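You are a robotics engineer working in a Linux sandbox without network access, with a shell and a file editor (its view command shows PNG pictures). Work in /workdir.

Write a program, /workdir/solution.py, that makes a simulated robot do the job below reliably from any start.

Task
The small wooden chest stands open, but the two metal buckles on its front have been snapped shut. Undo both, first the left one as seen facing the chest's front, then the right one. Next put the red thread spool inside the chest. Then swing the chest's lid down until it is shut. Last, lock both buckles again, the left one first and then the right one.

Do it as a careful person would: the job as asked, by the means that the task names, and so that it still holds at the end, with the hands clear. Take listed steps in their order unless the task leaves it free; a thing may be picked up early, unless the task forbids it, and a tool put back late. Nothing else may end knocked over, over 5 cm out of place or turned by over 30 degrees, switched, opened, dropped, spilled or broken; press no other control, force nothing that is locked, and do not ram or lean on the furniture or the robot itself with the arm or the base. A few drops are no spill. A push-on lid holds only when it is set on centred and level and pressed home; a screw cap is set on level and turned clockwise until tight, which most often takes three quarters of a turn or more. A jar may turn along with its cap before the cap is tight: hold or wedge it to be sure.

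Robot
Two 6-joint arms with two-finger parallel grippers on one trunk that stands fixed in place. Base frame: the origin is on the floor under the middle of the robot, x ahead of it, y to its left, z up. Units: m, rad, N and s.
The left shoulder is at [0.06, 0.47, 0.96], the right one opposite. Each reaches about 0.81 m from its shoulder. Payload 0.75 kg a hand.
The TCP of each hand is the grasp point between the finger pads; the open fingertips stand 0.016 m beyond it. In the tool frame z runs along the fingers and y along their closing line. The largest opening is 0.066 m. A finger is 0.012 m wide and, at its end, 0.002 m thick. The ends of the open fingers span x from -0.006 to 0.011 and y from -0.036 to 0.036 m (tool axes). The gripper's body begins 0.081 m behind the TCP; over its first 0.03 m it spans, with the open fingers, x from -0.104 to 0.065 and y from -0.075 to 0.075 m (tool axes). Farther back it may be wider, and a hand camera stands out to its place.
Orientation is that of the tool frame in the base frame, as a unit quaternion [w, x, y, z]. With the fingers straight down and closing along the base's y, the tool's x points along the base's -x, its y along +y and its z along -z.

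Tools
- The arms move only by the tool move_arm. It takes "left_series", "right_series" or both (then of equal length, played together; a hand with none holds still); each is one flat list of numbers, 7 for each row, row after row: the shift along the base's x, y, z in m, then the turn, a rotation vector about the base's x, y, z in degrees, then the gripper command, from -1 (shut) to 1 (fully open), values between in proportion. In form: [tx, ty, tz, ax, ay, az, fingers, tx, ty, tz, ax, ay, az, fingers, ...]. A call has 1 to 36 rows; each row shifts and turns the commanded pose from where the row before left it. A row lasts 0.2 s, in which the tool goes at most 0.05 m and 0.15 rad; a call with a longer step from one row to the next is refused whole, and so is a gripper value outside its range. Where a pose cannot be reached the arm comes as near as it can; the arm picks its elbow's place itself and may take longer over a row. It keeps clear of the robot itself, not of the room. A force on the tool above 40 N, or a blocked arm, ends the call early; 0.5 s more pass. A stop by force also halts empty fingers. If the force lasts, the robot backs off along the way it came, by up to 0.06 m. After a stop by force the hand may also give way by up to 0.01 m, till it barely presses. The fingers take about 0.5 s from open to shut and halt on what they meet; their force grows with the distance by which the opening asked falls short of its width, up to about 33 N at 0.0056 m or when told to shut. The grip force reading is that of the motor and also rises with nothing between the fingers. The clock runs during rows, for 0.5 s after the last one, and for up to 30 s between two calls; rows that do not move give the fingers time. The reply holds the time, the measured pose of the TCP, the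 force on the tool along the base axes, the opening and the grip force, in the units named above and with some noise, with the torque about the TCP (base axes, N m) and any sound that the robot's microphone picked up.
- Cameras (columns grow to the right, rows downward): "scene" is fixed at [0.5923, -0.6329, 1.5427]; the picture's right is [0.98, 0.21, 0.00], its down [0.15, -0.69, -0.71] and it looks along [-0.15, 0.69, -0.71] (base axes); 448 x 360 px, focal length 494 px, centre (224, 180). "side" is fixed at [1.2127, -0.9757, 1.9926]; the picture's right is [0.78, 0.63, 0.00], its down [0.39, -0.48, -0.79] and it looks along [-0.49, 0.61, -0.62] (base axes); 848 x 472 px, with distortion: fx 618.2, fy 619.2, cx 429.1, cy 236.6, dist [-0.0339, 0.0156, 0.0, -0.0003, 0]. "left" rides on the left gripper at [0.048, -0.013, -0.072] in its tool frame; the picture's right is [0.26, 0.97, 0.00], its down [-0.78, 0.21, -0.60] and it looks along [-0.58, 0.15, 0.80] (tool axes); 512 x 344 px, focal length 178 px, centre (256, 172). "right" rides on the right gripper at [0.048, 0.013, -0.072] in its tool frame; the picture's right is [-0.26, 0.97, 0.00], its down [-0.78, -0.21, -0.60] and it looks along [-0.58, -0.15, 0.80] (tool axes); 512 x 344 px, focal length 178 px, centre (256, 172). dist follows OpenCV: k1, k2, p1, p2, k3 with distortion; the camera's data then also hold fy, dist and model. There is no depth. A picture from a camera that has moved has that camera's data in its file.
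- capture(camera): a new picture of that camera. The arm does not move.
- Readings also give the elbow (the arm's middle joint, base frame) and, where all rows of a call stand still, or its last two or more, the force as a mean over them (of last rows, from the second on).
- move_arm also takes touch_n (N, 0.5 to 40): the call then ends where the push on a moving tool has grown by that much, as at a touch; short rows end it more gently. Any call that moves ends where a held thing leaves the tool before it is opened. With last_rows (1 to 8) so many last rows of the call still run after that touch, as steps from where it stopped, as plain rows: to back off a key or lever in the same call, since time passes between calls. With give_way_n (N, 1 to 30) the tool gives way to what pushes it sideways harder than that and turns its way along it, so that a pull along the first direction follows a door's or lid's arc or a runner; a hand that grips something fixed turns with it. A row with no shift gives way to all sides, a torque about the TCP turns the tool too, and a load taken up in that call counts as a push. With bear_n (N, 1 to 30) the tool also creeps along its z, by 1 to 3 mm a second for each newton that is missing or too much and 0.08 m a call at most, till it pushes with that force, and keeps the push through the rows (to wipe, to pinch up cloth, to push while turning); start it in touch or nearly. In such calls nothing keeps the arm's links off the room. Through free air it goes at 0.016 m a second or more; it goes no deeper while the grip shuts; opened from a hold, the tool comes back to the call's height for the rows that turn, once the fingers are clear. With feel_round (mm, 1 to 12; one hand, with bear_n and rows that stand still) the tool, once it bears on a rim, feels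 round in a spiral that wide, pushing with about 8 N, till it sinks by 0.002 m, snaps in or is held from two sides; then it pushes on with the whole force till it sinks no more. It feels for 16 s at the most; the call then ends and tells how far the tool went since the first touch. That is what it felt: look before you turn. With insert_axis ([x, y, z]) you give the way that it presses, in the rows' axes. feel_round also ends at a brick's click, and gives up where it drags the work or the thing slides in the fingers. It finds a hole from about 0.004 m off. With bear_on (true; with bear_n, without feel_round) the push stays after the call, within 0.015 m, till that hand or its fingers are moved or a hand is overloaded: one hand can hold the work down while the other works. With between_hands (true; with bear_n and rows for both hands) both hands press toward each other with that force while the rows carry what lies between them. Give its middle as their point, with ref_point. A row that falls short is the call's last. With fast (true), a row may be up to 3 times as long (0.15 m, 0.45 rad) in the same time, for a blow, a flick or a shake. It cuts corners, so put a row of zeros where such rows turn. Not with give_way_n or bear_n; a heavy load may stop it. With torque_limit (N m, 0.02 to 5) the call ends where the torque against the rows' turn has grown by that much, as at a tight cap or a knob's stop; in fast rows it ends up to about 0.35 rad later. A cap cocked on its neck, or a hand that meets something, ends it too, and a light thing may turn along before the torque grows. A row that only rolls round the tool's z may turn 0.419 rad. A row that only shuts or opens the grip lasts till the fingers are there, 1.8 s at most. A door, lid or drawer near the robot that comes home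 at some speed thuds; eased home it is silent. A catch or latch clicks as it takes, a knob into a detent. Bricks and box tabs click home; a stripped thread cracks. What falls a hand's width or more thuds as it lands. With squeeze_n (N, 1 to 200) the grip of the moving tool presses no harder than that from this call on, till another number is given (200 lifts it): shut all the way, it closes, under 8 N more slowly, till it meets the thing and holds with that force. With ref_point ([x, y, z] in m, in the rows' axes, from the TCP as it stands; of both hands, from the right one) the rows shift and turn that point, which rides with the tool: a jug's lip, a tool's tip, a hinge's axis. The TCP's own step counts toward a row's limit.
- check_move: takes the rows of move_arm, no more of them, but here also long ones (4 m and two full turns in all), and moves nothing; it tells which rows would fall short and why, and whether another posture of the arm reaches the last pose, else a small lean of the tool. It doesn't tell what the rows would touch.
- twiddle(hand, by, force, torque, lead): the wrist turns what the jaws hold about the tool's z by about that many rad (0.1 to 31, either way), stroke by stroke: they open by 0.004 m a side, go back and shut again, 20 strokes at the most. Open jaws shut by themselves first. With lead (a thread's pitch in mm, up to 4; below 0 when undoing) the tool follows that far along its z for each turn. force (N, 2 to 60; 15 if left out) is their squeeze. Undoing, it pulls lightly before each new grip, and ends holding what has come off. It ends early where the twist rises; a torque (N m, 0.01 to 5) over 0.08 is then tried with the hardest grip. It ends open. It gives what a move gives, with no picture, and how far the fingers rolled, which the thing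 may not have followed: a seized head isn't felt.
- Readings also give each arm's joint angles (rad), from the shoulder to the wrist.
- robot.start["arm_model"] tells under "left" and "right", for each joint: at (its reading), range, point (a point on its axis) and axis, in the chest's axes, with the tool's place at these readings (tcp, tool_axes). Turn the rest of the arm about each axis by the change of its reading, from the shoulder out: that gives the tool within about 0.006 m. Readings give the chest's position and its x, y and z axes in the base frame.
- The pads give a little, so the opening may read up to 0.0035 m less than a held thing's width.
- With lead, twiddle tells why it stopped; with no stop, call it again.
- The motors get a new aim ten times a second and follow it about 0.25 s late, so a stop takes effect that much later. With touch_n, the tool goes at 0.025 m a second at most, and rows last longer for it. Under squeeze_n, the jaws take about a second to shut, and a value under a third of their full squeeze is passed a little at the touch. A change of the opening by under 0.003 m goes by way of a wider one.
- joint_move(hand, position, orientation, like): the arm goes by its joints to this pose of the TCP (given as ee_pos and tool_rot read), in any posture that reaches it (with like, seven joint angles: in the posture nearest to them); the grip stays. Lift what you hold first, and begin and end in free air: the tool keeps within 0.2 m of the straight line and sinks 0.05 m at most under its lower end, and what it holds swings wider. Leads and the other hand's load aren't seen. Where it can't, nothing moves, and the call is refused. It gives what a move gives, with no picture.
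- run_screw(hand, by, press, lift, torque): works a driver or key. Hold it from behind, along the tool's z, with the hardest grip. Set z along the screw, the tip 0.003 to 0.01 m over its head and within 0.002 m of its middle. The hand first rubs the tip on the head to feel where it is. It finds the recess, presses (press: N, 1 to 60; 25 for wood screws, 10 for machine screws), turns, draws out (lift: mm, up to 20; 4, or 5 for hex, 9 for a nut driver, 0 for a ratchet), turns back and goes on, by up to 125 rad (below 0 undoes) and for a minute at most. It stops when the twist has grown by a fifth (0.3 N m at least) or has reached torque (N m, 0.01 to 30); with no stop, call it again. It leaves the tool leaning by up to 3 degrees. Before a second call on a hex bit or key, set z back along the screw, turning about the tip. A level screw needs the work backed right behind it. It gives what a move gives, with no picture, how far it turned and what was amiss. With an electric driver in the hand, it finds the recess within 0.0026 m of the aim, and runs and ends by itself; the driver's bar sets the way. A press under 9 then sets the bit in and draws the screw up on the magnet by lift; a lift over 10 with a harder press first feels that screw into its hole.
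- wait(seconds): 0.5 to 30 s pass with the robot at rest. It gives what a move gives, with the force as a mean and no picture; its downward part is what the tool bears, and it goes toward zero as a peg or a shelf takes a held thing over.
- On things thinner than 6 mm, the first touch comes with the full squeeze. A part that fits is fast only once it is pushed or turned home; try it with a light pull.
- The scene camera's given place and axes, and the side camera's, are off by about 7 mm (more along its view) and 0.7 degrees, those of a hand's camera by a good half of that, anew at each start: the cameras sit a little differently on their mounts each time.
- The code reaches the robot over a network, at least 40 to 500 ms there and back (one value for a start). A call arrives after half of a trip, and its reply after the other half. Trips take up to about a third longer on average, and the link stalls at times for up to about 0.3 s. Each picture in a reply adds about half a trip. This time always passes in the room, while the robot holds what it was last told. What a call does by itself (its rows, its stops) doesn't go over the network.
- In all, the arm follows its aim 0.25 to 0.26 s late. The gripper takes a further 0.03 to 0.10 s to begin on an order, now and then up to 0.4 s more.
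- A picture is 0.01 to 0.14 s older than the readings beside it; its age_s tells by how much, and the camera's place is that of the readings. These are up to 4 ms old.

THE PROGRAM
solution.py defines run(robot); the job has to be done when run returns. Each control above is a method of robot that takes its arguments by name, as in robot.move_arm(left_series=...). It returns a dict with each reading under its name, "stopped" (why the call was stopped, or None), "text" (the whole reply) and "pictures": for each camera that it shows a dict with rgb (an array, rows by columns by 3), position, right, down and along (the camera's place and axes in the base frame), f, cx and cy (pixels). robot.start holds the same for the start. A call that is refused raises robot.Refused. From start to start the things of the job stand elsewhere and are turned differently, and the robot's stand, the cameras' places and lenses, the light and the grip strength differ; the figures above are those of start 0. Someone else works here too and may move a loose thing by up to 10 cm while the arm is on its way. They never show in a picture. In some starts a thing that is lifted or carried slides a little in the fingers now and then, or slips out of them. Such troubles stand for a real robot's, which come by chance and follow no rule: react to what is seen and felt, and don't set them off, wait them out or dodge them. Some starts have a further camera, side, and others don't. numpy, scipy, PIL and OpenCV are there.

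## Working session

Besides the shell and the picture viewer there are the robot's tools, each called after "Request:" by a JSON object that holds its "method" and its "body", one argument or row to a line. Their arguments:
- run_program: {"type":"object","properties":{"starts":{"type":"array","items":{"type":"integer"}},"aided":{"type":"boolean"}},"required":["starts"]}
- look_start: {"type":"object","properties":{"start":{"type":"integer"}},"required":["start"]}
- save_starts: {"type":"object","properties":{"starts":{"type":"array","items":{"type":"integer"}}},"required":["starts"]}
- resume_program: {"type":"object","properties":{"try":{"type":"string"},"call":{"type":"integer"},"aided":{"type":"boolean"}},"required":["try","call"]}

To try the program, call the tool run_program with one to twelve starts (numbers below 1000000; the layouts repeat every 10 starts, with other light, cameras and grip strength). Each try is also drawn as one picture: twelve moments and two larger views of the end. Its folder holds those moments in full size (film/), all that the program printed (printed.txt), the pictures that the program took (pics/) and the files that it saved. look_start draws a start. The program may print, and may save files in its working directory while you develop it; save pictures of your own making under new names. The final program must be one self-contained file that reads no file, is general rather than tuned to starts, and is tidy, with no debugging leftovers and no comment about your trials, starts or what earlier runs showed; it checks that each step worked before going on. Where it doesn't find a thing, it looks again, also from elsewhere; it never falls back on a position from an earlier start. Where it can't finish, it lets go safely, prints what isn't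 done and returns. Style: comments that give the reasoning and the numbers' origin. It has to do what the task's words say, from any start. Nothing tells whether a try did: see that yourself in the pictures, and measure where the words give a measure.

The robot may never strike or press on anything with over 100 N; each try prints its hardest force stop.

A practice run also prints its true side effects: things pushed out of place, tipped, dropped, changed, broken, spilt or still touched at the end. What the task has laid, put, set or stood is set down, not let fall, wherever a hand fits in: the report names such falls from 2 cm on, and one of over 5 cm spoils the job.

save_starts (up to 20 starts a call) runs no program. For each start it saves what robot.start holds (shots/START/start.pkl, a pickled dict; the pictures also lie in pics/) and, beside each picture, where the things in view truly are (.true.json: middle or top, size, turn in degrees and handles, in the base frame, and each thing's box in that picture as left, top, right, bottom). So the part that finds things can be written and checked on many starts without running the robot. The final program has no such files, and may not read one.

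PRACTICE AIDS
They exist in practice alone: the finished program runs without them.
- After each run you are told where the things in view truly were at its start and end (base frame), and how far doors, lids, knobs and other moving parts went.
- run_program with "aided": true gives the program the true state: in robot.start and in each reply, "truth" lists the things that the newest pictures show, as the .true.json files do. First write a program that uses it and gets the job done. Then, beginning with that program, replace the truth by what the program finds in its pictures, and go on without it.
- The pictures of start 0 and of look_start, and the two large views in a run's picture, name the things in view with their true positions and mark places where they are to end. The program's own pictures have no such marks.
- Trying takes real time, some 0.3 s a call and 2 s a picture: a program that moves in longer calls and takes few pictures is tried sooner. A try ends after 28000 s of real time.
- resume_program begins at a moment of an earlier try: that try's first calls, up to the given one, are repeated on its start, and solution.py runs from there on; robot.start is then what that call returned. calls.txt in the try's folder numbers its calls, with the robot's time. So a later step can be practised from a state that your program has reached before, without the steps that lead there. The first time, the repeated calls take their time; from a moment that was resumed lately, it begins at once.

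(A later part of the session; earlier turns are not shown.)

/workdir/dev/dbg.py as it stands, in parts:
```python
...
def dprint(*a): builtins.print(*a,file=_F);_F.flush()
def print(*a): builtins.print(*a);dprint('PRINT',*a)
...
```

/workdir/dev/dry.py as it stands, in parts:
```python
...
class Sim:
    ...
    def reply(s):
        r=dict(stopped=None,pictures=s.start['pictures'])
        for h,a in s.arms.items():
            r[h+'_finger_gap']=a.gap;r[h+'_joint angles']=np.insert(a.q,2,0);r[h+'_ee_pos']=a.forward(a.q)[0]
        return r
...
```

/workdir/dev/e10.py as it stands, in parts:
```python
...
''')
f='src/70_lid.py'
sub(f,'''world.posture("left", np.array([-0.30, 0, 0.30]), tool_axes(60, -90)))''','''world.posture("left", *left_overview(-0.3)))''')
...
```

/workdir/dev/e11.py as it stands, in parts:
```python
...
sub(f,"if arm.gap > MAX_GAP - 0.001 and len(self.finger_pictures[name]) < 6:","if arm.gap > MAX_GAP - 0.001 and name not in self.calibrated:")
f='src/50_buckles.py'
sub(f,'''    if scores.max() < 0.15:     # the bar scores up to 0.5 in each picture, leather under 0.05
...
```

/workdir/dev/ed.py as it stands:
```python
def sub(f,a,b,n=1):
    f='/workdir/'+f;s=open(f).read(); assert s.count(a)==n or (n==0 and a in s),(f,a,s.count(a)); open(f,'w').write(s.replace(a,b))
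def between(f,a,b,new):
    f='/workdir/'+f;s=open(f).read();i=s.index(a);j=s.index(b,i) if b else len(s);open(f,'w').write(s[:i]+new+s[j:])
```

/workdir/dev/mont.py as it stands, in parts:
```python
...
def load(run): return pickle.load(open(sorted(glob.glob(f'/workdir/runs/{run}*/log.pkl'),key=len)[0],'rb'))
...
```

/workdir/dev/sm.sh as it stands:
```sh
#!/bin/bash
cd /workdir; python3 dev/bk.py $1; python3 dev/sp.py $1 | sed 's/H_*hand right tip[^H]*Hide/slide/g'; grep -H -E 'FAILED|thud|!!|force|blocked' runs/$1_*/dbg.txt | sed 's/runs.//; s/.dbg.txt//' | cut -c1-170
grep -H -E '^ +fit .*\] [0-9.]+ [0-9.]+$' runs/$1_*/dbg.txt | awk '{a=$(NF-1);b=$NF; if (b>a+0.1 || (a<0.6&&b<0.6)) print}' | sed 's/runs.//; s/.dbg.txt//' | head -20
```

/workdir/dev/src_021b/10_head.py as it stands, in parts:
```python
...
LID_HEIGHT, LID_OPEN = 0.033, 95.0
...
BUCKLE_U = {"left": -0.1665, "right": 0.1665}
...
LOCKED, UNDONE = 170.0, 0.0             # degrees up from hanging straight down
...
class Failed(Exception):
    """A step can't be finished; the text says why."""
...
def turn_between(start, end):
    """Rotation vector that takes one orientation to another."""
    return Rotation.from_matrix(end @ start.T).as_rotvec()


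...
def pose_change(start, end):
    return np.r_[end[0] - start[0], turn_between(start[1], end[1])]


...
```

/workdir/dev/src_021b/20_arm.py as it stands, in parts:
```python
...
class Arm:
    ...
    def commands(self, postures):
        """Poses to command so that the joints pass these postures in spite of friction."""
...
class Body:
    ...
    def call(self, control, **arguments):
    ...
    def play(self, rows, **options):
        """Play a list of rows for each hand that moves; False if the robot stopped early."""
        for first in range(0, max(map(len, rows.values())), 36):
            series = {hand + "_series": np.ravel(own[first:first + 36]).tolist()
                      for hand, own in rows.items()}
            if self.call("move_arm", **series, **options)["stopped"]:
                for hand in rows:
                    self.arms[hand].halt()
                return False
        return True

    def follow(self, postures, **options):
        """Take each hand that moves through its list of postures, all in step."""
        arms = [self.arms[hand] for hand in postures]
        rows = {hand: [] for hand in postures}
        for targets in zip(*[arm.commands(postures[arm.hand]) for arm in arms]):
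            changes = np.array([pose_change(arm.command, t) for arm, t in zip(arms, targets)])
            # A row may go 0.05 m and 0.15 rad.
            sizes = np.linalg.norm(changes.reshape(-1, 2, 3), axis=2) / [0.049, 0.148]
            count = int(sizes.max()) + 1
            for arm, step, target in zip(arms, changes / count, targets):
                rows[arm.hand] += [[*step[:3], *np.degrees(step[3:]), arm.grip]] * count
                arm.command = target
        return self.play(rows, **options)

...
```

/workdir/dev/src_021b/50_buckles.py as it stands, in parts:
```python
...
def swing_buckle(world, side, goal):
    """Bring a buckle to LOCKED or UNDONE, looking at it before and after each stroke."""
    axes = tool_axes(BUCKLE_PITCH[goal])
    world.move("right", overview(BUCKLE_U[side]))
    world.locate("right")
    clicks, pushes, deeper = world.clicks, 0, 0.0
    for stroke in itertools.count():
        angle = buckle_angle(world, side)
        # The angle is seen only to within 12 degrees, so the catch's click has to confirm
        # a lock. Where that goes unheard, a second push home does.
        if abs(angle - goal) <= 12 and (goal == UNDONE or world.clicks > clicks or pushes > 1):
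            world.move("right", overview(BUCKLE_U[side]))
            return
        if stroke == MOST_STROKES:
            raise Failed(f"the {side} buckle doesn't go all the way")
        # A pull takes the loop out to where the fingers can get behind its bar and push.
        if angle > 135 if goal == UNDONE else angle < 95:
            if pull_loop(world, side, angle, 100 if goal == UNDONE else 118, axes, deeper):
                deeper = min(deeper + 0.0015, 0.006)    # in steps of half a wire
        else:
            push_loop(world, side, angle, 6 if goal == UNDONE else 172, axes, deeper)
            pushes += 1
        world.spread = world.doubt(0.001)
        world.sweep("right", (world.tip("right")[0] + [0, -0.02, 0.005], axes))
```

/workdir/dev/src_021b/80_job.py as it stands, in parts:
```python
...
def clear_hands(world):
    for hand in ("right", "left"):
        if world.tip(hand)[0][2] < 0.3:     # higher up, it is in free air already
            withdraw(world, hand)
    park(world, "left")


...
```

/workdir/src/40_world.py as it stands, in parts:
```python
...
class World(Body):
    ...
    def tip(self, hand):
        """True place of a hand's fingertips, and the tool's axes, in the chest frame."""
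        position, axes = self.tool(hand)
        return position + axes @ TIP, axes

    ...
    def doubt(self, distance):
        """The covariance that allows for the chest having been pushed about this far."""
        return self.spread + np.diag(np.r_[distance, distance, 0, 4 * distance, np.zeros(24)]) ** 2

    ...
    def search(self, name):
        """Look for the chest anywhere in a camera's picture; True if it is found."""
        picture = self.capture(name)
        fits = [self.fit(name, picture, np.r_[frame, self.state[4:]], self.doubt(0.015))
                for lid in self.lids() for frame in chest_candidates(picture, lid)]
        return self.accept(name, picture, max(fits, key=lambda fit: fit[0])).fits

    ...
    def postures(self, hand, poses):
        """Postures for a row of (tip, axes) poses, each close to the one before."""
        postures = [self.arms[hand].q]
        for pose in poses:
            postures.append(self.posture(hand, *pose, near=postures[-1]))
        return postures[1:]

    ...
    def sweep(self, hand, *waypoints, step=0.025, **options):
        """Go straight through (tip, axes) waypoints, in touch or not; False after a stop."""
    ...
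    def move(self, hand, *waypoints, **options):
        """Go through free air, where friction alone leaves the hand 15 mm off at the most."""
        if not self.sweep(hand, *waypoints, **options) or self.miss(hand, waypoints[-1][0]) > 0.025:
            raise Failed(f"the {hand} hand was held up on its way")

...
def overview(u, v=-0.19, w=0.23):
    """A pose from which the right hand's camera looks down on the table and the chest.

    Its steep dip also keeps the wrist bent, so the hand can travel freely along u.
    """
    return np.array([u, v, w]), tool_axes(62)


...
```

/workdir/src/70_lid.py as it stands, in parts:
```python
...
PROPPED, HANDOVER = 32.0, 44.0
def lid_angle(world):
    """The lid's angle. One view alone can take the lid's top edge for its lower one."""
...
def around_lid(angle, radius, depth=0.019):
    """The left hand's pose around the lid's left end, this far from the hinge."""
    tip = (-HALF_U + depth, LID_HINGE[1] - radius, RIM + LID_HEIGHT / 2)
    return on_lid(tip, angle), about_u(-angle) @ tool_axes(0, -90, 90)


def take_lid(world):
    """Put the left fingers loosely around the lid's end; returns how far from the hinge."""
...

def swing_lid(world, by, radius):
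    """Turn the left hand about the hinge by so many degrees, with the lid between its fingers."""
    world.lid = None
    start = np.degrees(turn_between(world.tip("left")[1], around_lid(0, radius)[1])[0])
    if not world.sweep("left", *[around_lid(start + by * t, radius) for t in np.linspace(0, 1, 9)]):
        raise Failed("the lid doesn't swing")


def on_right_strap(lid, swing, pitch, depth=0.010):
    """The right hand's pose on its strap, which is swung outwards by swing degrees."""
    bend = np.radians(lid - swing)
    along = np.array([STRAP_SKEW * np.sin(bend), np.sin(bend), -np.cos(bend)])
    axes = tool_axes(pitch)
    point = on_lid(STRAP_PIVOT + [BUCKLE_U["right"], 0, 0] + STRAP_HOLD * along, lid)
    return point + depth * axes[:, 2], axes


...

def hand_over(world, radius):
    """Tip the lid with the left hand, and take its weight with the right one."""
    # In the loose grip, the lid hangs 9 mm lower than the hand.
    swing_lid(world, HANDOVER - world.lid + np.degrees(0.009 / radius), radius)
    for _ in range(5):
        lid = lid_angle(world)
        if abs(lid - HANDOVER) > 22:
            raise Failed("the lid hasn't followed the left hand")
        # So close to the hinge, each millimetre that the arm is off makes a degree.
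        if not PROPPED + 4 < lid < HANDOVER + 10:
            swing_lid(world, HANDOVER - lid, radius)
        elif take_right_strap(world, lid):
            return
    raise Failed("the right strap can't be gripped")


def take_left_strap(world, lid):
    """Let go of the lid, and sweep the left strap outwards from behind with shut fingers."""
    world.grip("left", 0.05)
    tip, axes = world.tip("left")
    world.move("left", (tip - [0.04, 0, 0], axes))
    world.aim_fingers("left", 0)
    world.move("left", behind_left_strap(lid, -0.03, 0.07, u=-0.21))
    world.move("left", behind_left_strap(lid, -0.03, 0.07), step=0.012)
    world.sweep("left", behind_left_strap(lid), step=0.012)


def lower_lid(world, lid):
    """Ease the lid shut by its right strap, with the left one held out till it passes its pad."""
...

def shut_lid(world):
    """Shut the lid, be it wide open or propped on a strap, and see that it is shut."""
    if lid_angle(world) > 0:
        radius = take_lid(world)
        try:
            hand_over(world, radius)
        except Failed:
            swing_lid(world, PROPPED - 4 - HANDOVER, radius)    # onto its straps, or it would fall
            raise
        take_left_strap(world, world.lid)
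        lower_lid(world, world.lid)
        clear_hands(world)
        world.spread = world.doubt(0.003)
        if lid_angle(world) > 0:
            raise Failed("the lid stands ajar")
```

```bash
cd /workdir && sed -n '258,284p' runs/022_start57/dbg.txt | cut -c1-210; cat > dev/ba.py <<'E'
import sys,glob,re,collections,numpy as np
P=[]
for r in sys.argv[1:]:
  for f in sorted(glob.glob('/workdir/runs/%s_*/dbg.txt'%r)):
    last=None
    for l in open(f):
        if re.match(r'^\d+ c\d+ t\d+ buckle_angle',l): last=l
        m=re.match(r"  = buckle_angle \['(\w+)'\] (\S+)",l)
        if m and last:
            t=re.search(r' %sB=(-?\d+)'%m[1][0].upper(),last);lid=re.search(r' L=(-?\d+)',last);st=re.search(r'LS=(-?\d+)',last)
            if t and lid: P.append((int(t[1]),float(m[2]),int(lid[1]),f.split('/')[3],m[1]))
for name,sel in (('locked open',lambda p:p[0]>168 and p[2]>50),('locked shut',lambda p:p[0]>168 and p[2]<50),('hanging open',lambda p:p[0]<8 and p[2]>50),('hanging shut',lambda p:p[0]<8 and p[2]<50)):
    v=[p for p in P if sel(p) and not (p[3][-2:] in('50','57') and p[3][:3]=='022')];d=np.array([p[1]-p[0] for p in v]);print(name,len(v),np.percentile(d,[0,2,10,50,90,98,100]))
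print([p for p in P if 135<p[0]<=168])
print([p for p in P if 8<=p[0]<30 and p[2]>50])
E
python3 dev/ba.py 018 020 021 022
```

```text
  = push_loop ['left', 117.0, 172.0, 0.002] None
   > c182 swing_buckle r to [-167.3 -116.6   81.3] miss [1.2 0.1 2.7] | dq [ 18 -54  84 -57  30  74] err [ -5  -7   6 -30  -3  31] lag [-2 49 -4  4 -3 -4] F [ 7 12 -8] gap 13.0
   > c183 buckle_angle r to [-166.5 -138.   130. ] miss [ 1.9 -0.6  5. ] | dq [   -3  -144   -81  1382    52 -1392] err [ -3 -14   9 -13  -5   6] lag [ 4 49 15 -4 -3  4] F [ 0  0 -8] gap 66.0
55 c184 t266 buckle_angle right tip [-164.6 -138.6  135. ] gap 66.0 | L=1 LB=170 LLS=90 RB=7 RLS=100 C(0.565 -0.027 -45) S[ 85.6 -33.2 133. ] tilt 0
      fit 0.82 [-0.8  0.4 -1.6]
   > c185 buckle_angle r to [-166.5 -138.    75. ] miss [ 1.2 -1.4  1.4] | dq [   2  121   35 -368  -94  382] err [ -1  -7  10 -22  -2  26] lag [-2  5 -4  4  6 -4] F [0 2 4] gap 66.0
56 c186 t268 buckle_angle right tip [-165.3 -139.4   76.4] gap 66.0 | L=1 LB=170 LLS=90 RB=7 RLS=100 C(0.565 -0.027 -45) S[ 85.6 -33.2 133. ] tilt 0
      fit 0.81 [-0.3 -0.2  0.8]
  = buckle_angle ['left'] 157.0
   ! 187 move_arm line_up t 269.4 ["right hand out of reach, approached as far as the arm can: row 1 (row 1: the arm can't take that pose from this posture; short by 0.004 m and 0.035 rad)"]
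   > c187 line_up r to [-166.5 -121.2   75.9] miss [  2.1 -15.7   0.2] | dq [   10    53    44 -1008    66  1005] err [ -10  -46  -31  811  -74 -804] lag [-2  5 -4  4 -3 -4] F [1 2 2] gap 50.0
57 c188 t269 line_up right tip [-164.4 -136.9   76.1] gap 50.0 | L=1 LB=170 LLS=90 RB=7 RLS=100 C(0.565 -0.027 -45) S[ 85.6 -33.2 133. ] tilt 0
      fit 0.81 [ 0.5 -0.   0.4]
   > c190 line_up r to [-166.5 -106.2   70.9] miss [  0.4 -15.   -1. ] | dq [  -3   90  -34 -799   57  790] err [ -11  -39  -43  937  -62 -937] lag [ 4  5 15  4 -3 -4] F [ -5 -11   7] gap 13.0
   > c191 line_up r to [-166.5 -106.2   70.9] miss [  0.7 -16.8  -4. ] | dq [  11   39   43 -937   62  937] err [  -7  -36  -37  899  -58 -892] lag [-2  2 -5  4 -3 -4] F [1 2 4] gap 13.0
   > c192 line_up r to [-166.5 -106.2   70.9] miss [  0.2 -18.5  -5.8] | dq [   7   36   37 -899   58  892] err [  -5  -35  -33  895  -57 -892] lag [-4 -1 -8  4 -3 -4] F [0 2 3] gap 13.0
  = push_loop ['left', 157.0, 172.0, 0.002] None
   > c193 swing_buckle r to [-166.3 -144.7   70.1] miss [  0.9 -14.9   2.1] | dq [   38   -41   190 -1038   118  1068] err [  -7  -52  -29  667 -109 -661] lag [ -5  46 -11   4  -3  -4] F [ 6 12 -9] gap 13.0
   > c194 buckle_angle r to [-166.5 -138.   130. ] miss [ -8.4 -13.5   7.9] | dq [ -23  -69 -163  855  105 -897] err [  -7  -22  -57  365  131 -354] lag [ 2 46 10 -4 -3  4] F [-1 -2 -9] gap 66.1
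58 c195 t280 buckle_angle right tip [-174.9 -151.5  137.9] gap 66.1 | L=1 LB=170 LLS=90 RB=7 RLS=100 C(0.565 -0.027 -45) S[ 85.6 -33.2 133. ] tilt 0
      fit 0.86 [ 1.2  0.8 -0.3]
   > c196 buckle_angle r to [-166.5 -138.    75. ] miss [ -9.4 -18.7  -4.1] | dq [  11  133   92 -722 -217  729] err [  -7  -13  -49  650  106 -647] lag [ -5  -4 -11   4   6  -4] F [2 3 5] gap 66.1
59 c197 t281 buckle_angle right tip [-175.9 -156.7   70.9] gap 66.1 | L=1 LB=170 LLS=90 RB=7 RLS=100 C(0.565 -0.027 -45) S[ 85.6 -33.2 133. ] tilt 0
      fit 0.76 [0.2 0.7 0.4]
  = buckle_angle ['left'] 156.0
   FAILED the left buckle doesn't go all the way ['<module>', 'run', 'run', 'persist', 'swing_buckle']
   > c198 withdraw r to [-174.  -177.7  104.9] miss [ -6.5 -12.1   8. ] | dq [  14 -121   67   32   55  -25] err [  -6   -9  -64  206  157 -197] lag [ -5  46 -11  -4  -3   4] F [ 7 15 -4] gap 66.1
locked open 161 [-4.  -4.  -4.  -2.   0.   1.8  4. ]
locked shut 76 [-8.  -8.  -7.  -6.  -4.  -0.5  2. ]
hanging open 75 [-1.  -1.  -0.6  1.   3.   4.   4. ]
hanging shut 80 [-6.   -1.42  1.    3.    5.    6.    6.  ]
[(150, 150.0, 95, '020_start34', 'right'), (153, 155.0, 95, '020_start38', 'left'), (158, 158.0, 95, '020_start38', 'left'), (158, 156.0, 95, '020_start38', 'left'), (158, 156.0, 95, '020_start38', 'left'), (158, 156.0, 95, '020_start38', 'left'), (140, 138.0, 95, '021_start42', 'left'), (147, 147.0, 95, '022_start56', 'right')]
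[(8, 11.0, 95, '021_start38', 'left')]
```

```bash
cd /workdir && grep -H -E '^   ! ' runs/0{16,17,18,19,20,21,22}_*/dbg.txt | grep -v -E "\['heard: (click|thud)'\]" | sed 's/runs.//; s/.dbg.txt//' | cut -c1-250 | head -30; cat > dev/q5.py <<'E'
import sys,glob,re,numpy as np
for r in sys.argv[1:]:
  for f in sorted(glob.glob('/workdir/runs/%s_*/dbg.txt'%r)):
    W=[]
    for l in open(f):
        m=re.match(r'   > c(\d+) (\S+) (\w) to .* dq \[(.*?)\] err \[(.*?)\]',l)
        if m:
            dq=np.array(m[4].split(),int);e=np.array(m[5].split(),int)
            if m[2] in('line_up','pull_loop','push_loop','buckle_angle','swing_buckle'): W.append((abs(e[3]),m[2],m[1],dq[3]))
    print(f.split('/')[3],sorted(W)[::-1][:3])
E
python3 dev/q5.py 021 022
```

```text
016_start4:   ! 14 move_arm pull_loop t 24.6 ['stopped in row 6 (right hand): the held thing left the tool; the commanded pose is now the measured one']
016_start4:   ! 149 move_arm pull_loop t 218.6 ['stopped in row 8 (right hand): the held thing left the tool; the commanded pose is now the measured one']
016_start9:   ! 158 move_arm pull_loop t 252.7 ['stopped in row 7 (right hand): the held thing left the tool; the commanded pose is now the measured one']
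017_start2:   ! 41 move_arm pull_loop t 67.7 ['stopped in row 6 (right hand): the held thing left the tool; the commanded pose is now the measured one']
018_start21:   ! 150 move_arm pull_loop t 220.7 ['stopped in row 7 (right hand): the held thing left the tool; the commanded pose is now the measured one']
018_start28:   ! 121 move_arm pull_loop t 182.9 ['stopped in row 10 (right hand): the held thing left the tool; the commanded pose is now the measured one']
019_start2:   ! 14 move_arm lose t 28.8 ['heard: thud, thud']
019_start9:   ! 16 move_arm lose t 31.5 ['heard: thud, thud']
020_start30:   ! 127 move_arm pull_loop t 205.4 ['stopped in row 10 (right hand): the held thing left the tool; the commanded pose is now the measured one']
020_start31:   ! 158 move_arm pull_loop t 302.1 ['stopped in row 7 (right hand): the held thing left the tool; the commanded pose is now the measured one']
020_start31:   ! 171 move_arm pull_loop t 321.6 ['stopped in row 6 (right hand): the held thing left the tool; the commanded pose is now the measured one']
020_start32:   ! 155 move_arm pull_loop t 245.3 ['stopped in row 8 (right hand): the held thing left the tool; the commanded pose is now the measured one']
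020_start34:   ! 43 move_arm pull_loop t 75.0 ['stopped in row 4 (right hand): the held thing left the tool; the commanded pose is now the measured one']
020_start34:   ! 166 move_arm pull_loop t 303.7 ['stopped in row 8 (right hand): the held thing left the tool; the commanded pose is now the measured one']
020_start35:   ! 125 move_arm pull_loop t 204.1 ['stopped in row 8 (right hand): the held thing left the tool; the commanded pose is now the measured one']
020_start37:   ! 130 move_arm pull_loop t 230.3 ['stopped in row 8 (right hand): the held thing left the tool; the commanded pose is now the measured one']
020_start38:   ! 25 move_arm pull_loop t 41.5 ['stopped in row 5 (right hand): the held thing left the tool; the commanded pose is now the measured one']
020_start39:   ! 168 move_arm pull_loop t 301.9 ['stopped in row 7 (right hand): the held thing left the tool; the commanded pose is now the measured one']
020_start43:   ! 156 move_arm pull_loop t 234.8 ['stopped in row 8 (right hand): the held thing left the tool; the commanded pose is now the measured one']
021_start33:   ! 15 move_arm pull_loop t 31.4 ['stopped in row 6 (right hand): the held thing left the tool; the commanded pose is now the measured one']
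021_start38:   ! 125 move_arm pull_loop t 221.7 ['stopped in row 7 (right hand): the held thing left the tool; the commanded pose is now the measured one']
021_start40:   ! 155 move_arm pull_loop t 254.1 ['stopped in row 7 (right hand): the held thing left the tool; the commanded pose is now the measured one']
021_start41:   ! 43 move_arm pull_loop t 75.5 ['stopped in row 6 (right hand): the held thing left the tool; the commanded pose is now the measured one']
021_start41:   ! 155 move_arm pull_loop t 272.5 ['stopped in row 7 (right hand): the held thing left the tool; the commanded pose is now the measured one']
021_start42:   ! 15 move_arm pull_loop t 31.7 ['stopped in row 4 (right hand): the held thing left the tool; the commanded pose is now the measured one']
021_start44:   ! 147 move_arm pull_loop t 268.1 ['heard: thud', 'stopped in row 10 (right hand): the held thing left the tool; the commanded pose is now the measured one']
021_start44:   ! 189 move_arm pull_loop t 324.3 ['stopped in row 7 (right hand): the held thing left the tool; the commanded pose is now the measured one']
021_start46:   ! 126 move_arm pull_loop t 256.9 ['stopped in row 9 (right hand): the held thing left the tool; the commanded pose is now the measured one']
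021_start46:   ! 168 move_arm pull_loop t 324.8 ['stopped in row 7 (right hand): the held thing left the tool; the commanded pose is now the measured one']
021_start47:   ! 155 move_arm pull_loop t 291.2 ['stopped in row 8 (right hand): the held thing left the tool; the commanded pose is now the measured one']
021_start33 [(np.int64(41), 'line_up', '164', np.int64(1287)), (np.int64(33), 'buckle_angle', '171', np.int64(-1252)), (np.int64(30), 'line_up', '125', np.int64(-763))]
021_start38 [(np.int64(91), 'pull_loop', '125', np.int64(80)), (np.int64(51), 'buckle_angle', '58', np.int64(388)), (np.int64(42), 'buckle_angle', '159', np.int64(435))]
021_start40 [(np.int64(116), 'pull_loop', '155', np.int64(-85)), (np.int64(49), 'line_up', '121', np.int64(-1321)), (np.int64(41), 'buckle_angle', '128', np.int64(1612))]
021_start41 [(np.int64(149), 'pull_loop', '155', np.int64(-77)), (np.int64(63), 'push_loop', '138', np.int64(362)), (np.int64(50), 'pull_loop', '127', np.int64(193))]
021_start42 [(np.int64(77), 'pull_loop', '15', np.int64(-109)), (np.int64(32), 'line_up', '180', np.int64(816)), (np.int64(27), 'pull_loop', '145', np.int64(102))]
021_start44 [(np.int64(115), 'pull_loop', '189', np.int64(-26)), (np.int64(57), 'pull_loop', '147', np.int64(127)), (np.int64(51), 'line_up', '155', np.int64(-1210))]
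021_start45 [(np.int64(41), 'swing_buckle', '27', np.int64(-118)), (np.int64(34), 'buckle_angle', '139', np.int64(1458)), (np.int64(27), 'buckle_angle', '37', np.int64(224))]
021_start46 [(np.int64(112), 'pull_loop', '126', np.int64(101)), (np.int64(93), 'pull_loop', '168', np.int64(-83)), (np.int64(34), 'line_up', '22', np.int64(104))]
021_start47 [(np.int64(98), 'buckle_angle', '120', np.int64(-496)), (np.int64(95), 'pull_loop', '155', np.int64(-70)), (np.int64(74), 'swing_buckle', '139', np.int64(-123))]
021_start49 [(np.int64(46), 'push_loop', '167', np.int64(-199)), (np.int64(44), 'line_up', '154', np.int64(-72)), (np.int64(40), 'buckle_angle', '143', np.int64(-354))]
021_start53 [(np.int64(53), 'line_up', '152', np.int64(1190)), (np.int64(50), 'line_up', '163', np.int64(1242)), (np.int64(38), 'buckle_angle', '171', np.int64(173))]
021_start58 [(np.int64(49), 'buckle_angle', '48', np.int64(341)), (np.int64(42), 'swing_buckle', '55', np.int64(105)), (np.int64(32), 'swing_buckle', '166', np.int64(61))]
022_start44 [(np.int64(143), 'pull_loop', '130', np.int64(59)), (np.int64(106), 'pull_loop', '170', np.int64(-47)), (np.int64(30), 'line_up', '149', np.int64(-1203))]
022_start50 [(np.int64(106), 'pull_loop', '142', np.int64(-81)), (np.int64(96), 'pull_loop', '154', np.int64(-75)), (np.int64(80), 'pull_loop', '166', np.int64(-102))]
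022_start51 [(np.int64(103), 'pull_loop', '174', np.int64(-93)), (np.int64(74), 'pull_loop', '162', np.int64(-13)), (np.int64(62), 'line_up', '130', np.int64(-1207))]
022_start52 [(np.int64(55), 'pull_loop', '159', np.int64(-25)), (np.int64(43), 'line_up', '155', np.int64(765)), (np.int64(41), 'line_up', '138', np.int64(-1280))]
022_start54 [(np.int64(97), 'pull_loop', '158', np.int64(-39)), (np.int64(45), 'line_up', '137', np.int64(-1282)), (np.int64(33), 'line_up', '126', np.int64(-1241))]
022_start55 [(np.int64(133), 'pull_loop', '158', np.int64(-61)), (np.int64(123), 'pull_loop', '170', np.int64(-99)), (np.int64(35), 'line_up', '125', np.int64(-1288))]
022_start56 [(np.int64(45), 'line_up', '150', np.int64(-1275)), (np.int64(40), 'pull_loop', '43', np.int64(138)), (np.int64(30), 'swing_buckle', '155', np.int64(-81))]
022_start57 [(np.int64(937), 'line_up', '190', np.int64(-799)), (np.int64(919), 'line_up', '234', np.int64(-795)), (np.int64(903), 'line_up', '235', np.int64(-919))]
```

```bash
cd /workdir && grep -c 'out of reach' runs/0{16,17,18,19,20,21,22}_*/dbg.txt | grep -v ':0'; grep -h 'out of reach' runs/022_start57/dbg.txt | cut -c1-220 | head; cat > dev/q6.py <<'E'
import sys,glob,pickle,numpy as np
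np.set_printoptions(precision=2,suppress=True,linewidth=200)
for r in sys.argv[1:]:
  for f in sorted(glob.glob('/workdir/runs/%s_*/log.pkl'%r)):
    L=pickle.load(open(f,'rb'));v=[(abs(d['q']['right'][4]),d['where'],d['q']['right'],d['tip']['right'][0]*1000,d['state'][4:10]) for t,d in L if d['where'] in('line_up','buckle_angle')]
    b=min(v,key=lambda x:x[0]);print(f.split('/')[3],*b[1:])
E
python3 dev/q6.py 021 022
```

```text
runs/022_start57/dbg.txt:2
   ! 187 move_arm line_up t 269.4 ["right hand out of reach, approached as far as the arm can: row 1 (row 1: the arm can't take that pose from this posture; short by 0.004 m and 0.035 rad)"]
   ! 231 move_arm line_up t 317.7 ["right hand out of reach, approached as far as the arm can: row 1 (row 1: the arm can't take that pose from this posture; short by 0.005 m and 0.017 rad)"]
021_start33 line_up [ 0.55  0.74  1.58  1.91  0.21 -2.14] [ 166.8  -107.15   49.04] [-0.01 -0.01  0.02  0.03  0.01  0.02]
021_start38 buckle_angle [ 0.48  0.46  1.86  1.02  0.23 -1.21] [ 168.26 -139.     74.85] [ 0.03 -0.01  0.   -0.05 -0.03  0.04]
021_start40 buckle_angle [ 1.06  0.47  1.85 -1.02  0.25  1.22] [-166.83 -138.21   74.28] [ 0.02 -0.01  0.01 -0.02 -0.04  0.01]
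021_start41 line_up [ 1.08  0.7   1.64 -2.02  0.19  2.18] [-164.41 -108.     50.37] [-0.02 -0.    0.01  0.02  0.07  0.02]
021_start42 line_up [ 1.05  0.73  1.59 -1.84  0.24  2.08] [-164.28 -107.54   48.25] [ 0.02  0.   -0.01 -0.    0.   -0.05]
021_start44 line_up [ 1.08  0.72  1.62 -2.03  0.2   2.09] [-166.18 -108.17   47.18] [-0.02 -0.    0.01  0.04  0.03  0.08]
021_start45 buckle_angle [ 1.09  0.47  1.84 -0.99  0.22  1.14] [-169.23 -139.05   73.82] [-0.01  0.   -0.01  0.01  0.01  0.05]
021_start46 buckle_angle [ 1.08  0.47  1.85 -0.99  0.22  1.27] [-167.68 -141.4    73.53] [ 0.   -0.    0.   -0.01  0.   -0.06]
021_start47 buckle_angle [ 1.09  0.44  1.88 -1.01  0.17  1.22] [-167.61 -142.98   76.72] [ 0.   -0.01  0.02 -0.04  0.05  0.06]
021_start49 buckle_angle [ 1.07  0.47  1.84 -1.05  0.23  1.28] [-167.25 -139.79   72.75] [ 0.01 -0.01  0.02 -0.   -0.03 -0.02]
021_start53 line_up [ 0.54  0.73  1.57  1.75  0.23 -2.  ] [ 165.85 -107.     51.06] [-0.01 -0.01  0.01  0.05  0.01  0.  ]
021_start58 buckle_angle [ 0.47  0.47  1.84  1.07  0.26 -1.28] [ 163.81 -139.43   73.91] [ 0.03 -0.01  0.01 -0.05 -0.03  0.04]
022_start44 line_up [ 1.08  0.73  1.6  -2.    0.21  2.07] [-166.71 -104.75   47.03] [-0.03 -0.    0.    0.03  0.03  0.08]
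022_start50 buckle_angle [ 1.06  0.48  1.83 -0.93  0.26  1.13] [-167.3  -138.85   73.8 ] [-0.    0.   -0.01 -0.   -0.04  0.  ]
022_start51 line_up [ 1.08  0.71  1.62 -1.93  0.19  2.1 ] [-163.34 -107.07   50.26] [-0.01 -0.02  0.02  0.03  0.06  0.01]
022_start52 line_up [ 1.05  0.74  1.56 -1.8   0.23  2.03] [-165.84 -103.5    48.91] [ 0.02 -0.   -0.01 -0.01 -0.   -0.04]
022_start54 line_up [ 1.08  0.72  1.61 -2.    0.21  2.08] [-166.55 -107.61   47.1 ] [-0.03 -0.02  0.03  0.04  0.03  0.08]
022_start55 buckle_angle [ 1.08  0.46  1.86 -1.05  0.2   1.21] [-166.03 -139.89   73.19] [ 0.   -0.01  0.02  0.01  0.01  0.05]
022_start56 buckle_angle [ 1.08  0.46  1.85 -0.98  0.22  1.26] [-167.92 -140.27   74.03] [ 0.01  0.   -0.   -0.02  0.   -0.05]
022_start57 line_up [ 1.1   0.46  1.88 -1.23  0.18  1.44] [-164.65 -137.75   67.35] [-0.01  0.04 -0.05 -0.03  0.06  0.04]
```

```bash
cd /workdir/dev && export OMP_NUM_THREADS=1 && python3 - <<'E'
from ed import *
between('src/70_lid.py','def swing_lid','def on_right_strap','''def swing_lid(world, end, radius):
    """Take the left hand round the hinge to this angle, with the lid between its fingers."""
    world.lid = None
    start = np.degrees(turn_between(world.tip("left")[1], around_lid(0, radius)[1])[0])
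    if not world.sweep("left", *[around_lid(angle, radius) for angle in np.linspace(start, end, 9)]):
        raise Failed("the lid doesn't swing")


''')
between('src/70_lid.py','def hand_over','def take_left_strap','''def hand_over(world, radius):
    """Tip the lid with the left hand, and take its weight with the right one."""
    # In the loose grip, the lid hangs about 9 mm lower than the hand. So close to the
    # hinge each millimetre makes a degree, and the lead is set right by what is seen.
    lead = np.degrees(0.009 / radius)
    try:
        swing_lid(world, HANDOVER + lead, radius)
        for _ in range(5):
            lid = lid_angle(world)
            if lid in (0, LID_OPEN):
                raise Failed("the lid hasn't followed the left hand")
            if not PROPPED + 4 < lid < HANDOVER + 10:
                lead = np.clip(lead + HANDOVER - lid, -4, 26)
                swing_lid(world, HANDOVER + lead, radius)
            elif take_right_strap(world, lid):
                return
        raise Failed("the right strap can't be gripped")
    except Failed:
        # Let go from higher up, the lid would slam shut with its straps folded in.
        swing_lid(world, PROPPED - 4 + lead, radius)
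        raise


''')
between('src/70_lid.py','def shut_lid',None,'''def shut_lid(world):
    """Shut the lid, be it wide open or propped on a strap, and see that it is shut."""
    if lid_angle(world) == 0:
        print("The lid came down unguided, so its straps may be caught inside.")
        return
    hand_over(world, take_lid(world))
    take_left_strap(world, world.lid)
    lower_lid(world, world.lid)
    clear_hands(world)
    world.spread = world.doubt(0.003)
    if lid_angle(world) > 0:
        raise Failed("the lid stands ajar")


''')
sub('src/20_arm.py','''        """Play a list of rows for each hand that moves; False if the robot stopped early."""''','''        """Play a list of rows for each hand that moves; False if the robot fell short."""''')
sub('src/20_arm.py','''            if self.call("move_arm", **series, **options)["stopped"]:
''','''            reply = self.call("move_arm", **series, **options)
            if reply["stopped"] or "out of reach" in reply["text"]:
''')
between('src/20_arm.py','        for targets in zip(*[arm.commands','            for arm, step, target in zip','''        swings = np.abs(np.diff([[arm.q, *postures[arm.hand]] for arm in arms], axis=1)).max((0, 2))
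        for swing, *targets in zip(swings, *[arm.commands(postures[arm.hand]) for arm in arms]):
            changes = np.array([pose_change(arm.command, t) for arm, t in zip(arms, targets)])
            # A row may go 0.05 m and 0.15 rad. A nearly straight wrist swings far for
            # little way, and the robot loses track of it at 0.5 rad a row.
            sizes = np.linalg.norm(changes.reshape(-1, 2, 3), axis=2) / [0.049, 0.148]
            count = int(max(sizes.max(), swing / 0.25)) + 1
''')
between('src/50_buckles.py','        # The angle is seen only to within 12','            world.move("right", overview(BUCKLE_U[side]))\n            return','''        # The angle is seen only to within 12 degrees, so the catch's click has to confirm
        # a lock, and then outweighs the picture. Where it goes unheard, a second push does.
        clicked = goal == LOCKED and world.clicks > clicks
        if abs(angle - goal) <= (20 if clicked else 12) and (goal == UNDONE or clicked or pushes > 1):
''')
sub('dev/dry.py',"r=dict(stopped=None,","r=dict(stopped=None,text='',")
E
cat > x4.py <<'E'

# ---- injected: the lid's swing is off, and now and then the strap is missed
_sl=swing_lid
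B={}
def swing_lid(world,end,radius):
    if not B:
        r=np.random.default_rng();B[0]=[-14,15,19,0][int(r.integers(4))];B[1]=[0,5][int(r.integers(2))] if B[0] else 5;dprint('BIAS',B[0],B[1])
    dprint('  = swing_lid to %.1f'%end)
    _sl(world,end+B[0],radius)
_trs=take_right_strap
def take_right_strap(world,lid):
    if B[1]: B[1]-=1;return False
    return _trs(world,lid)
E
./mk.sh && python3 dry.py | cut -c1-120 && ./mk.sh dbg x4.py
```

```text
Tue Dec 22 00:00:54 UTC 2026
The job is done.
0 180s r:swing_buckle e1.46 w0.21 l0.49 | r:stow_spool e1.34 w0.21 l0.58 | l:take_lid e1.81 w0.97 l0.59 | l:swing_lid e2
The job is done.
1 178s r:swing_buckle e1.21 w0.20 l0.37 | r:stow_spool e1.00 w0.36 l0.41 | l:take_lid e1.79 w0.97 l0.64 | l:swing_lid e2
The job is done.
2 178s r:swing_buckle e1.22 w0.21 l0.38 | r:stow_spool e1.00 w0.27 l0.41 | l:take_lid e1.81 w0.98 l0.63 | l:swing_lid e2
The job is done.
3 179s r:swing_buckle e1.19 w0.20 l0.36 | r:stow_spool e1.08 w0.29 l0.45 | l:take_lid e2.08 w1.05 l0.32 | l:swing_lid e2
The job is done.
4 179s r:swing_buckle e1.21 w0.20 l0.37 | r:stow_spool e1.00 w0.31 l0.41 | l:take_lid e1.79 w0.97 l0.64 | l:swing_lid e2
The job is done.
8 180s r:swing_buckle e1.44 w0.20 l0.48 | r:stow_spool e1.43 w0.14 l0.55 | l:take_lid e2.09 w1.04 l0.26 | l:swing_lid e2
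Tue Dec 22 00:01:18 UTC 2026
```

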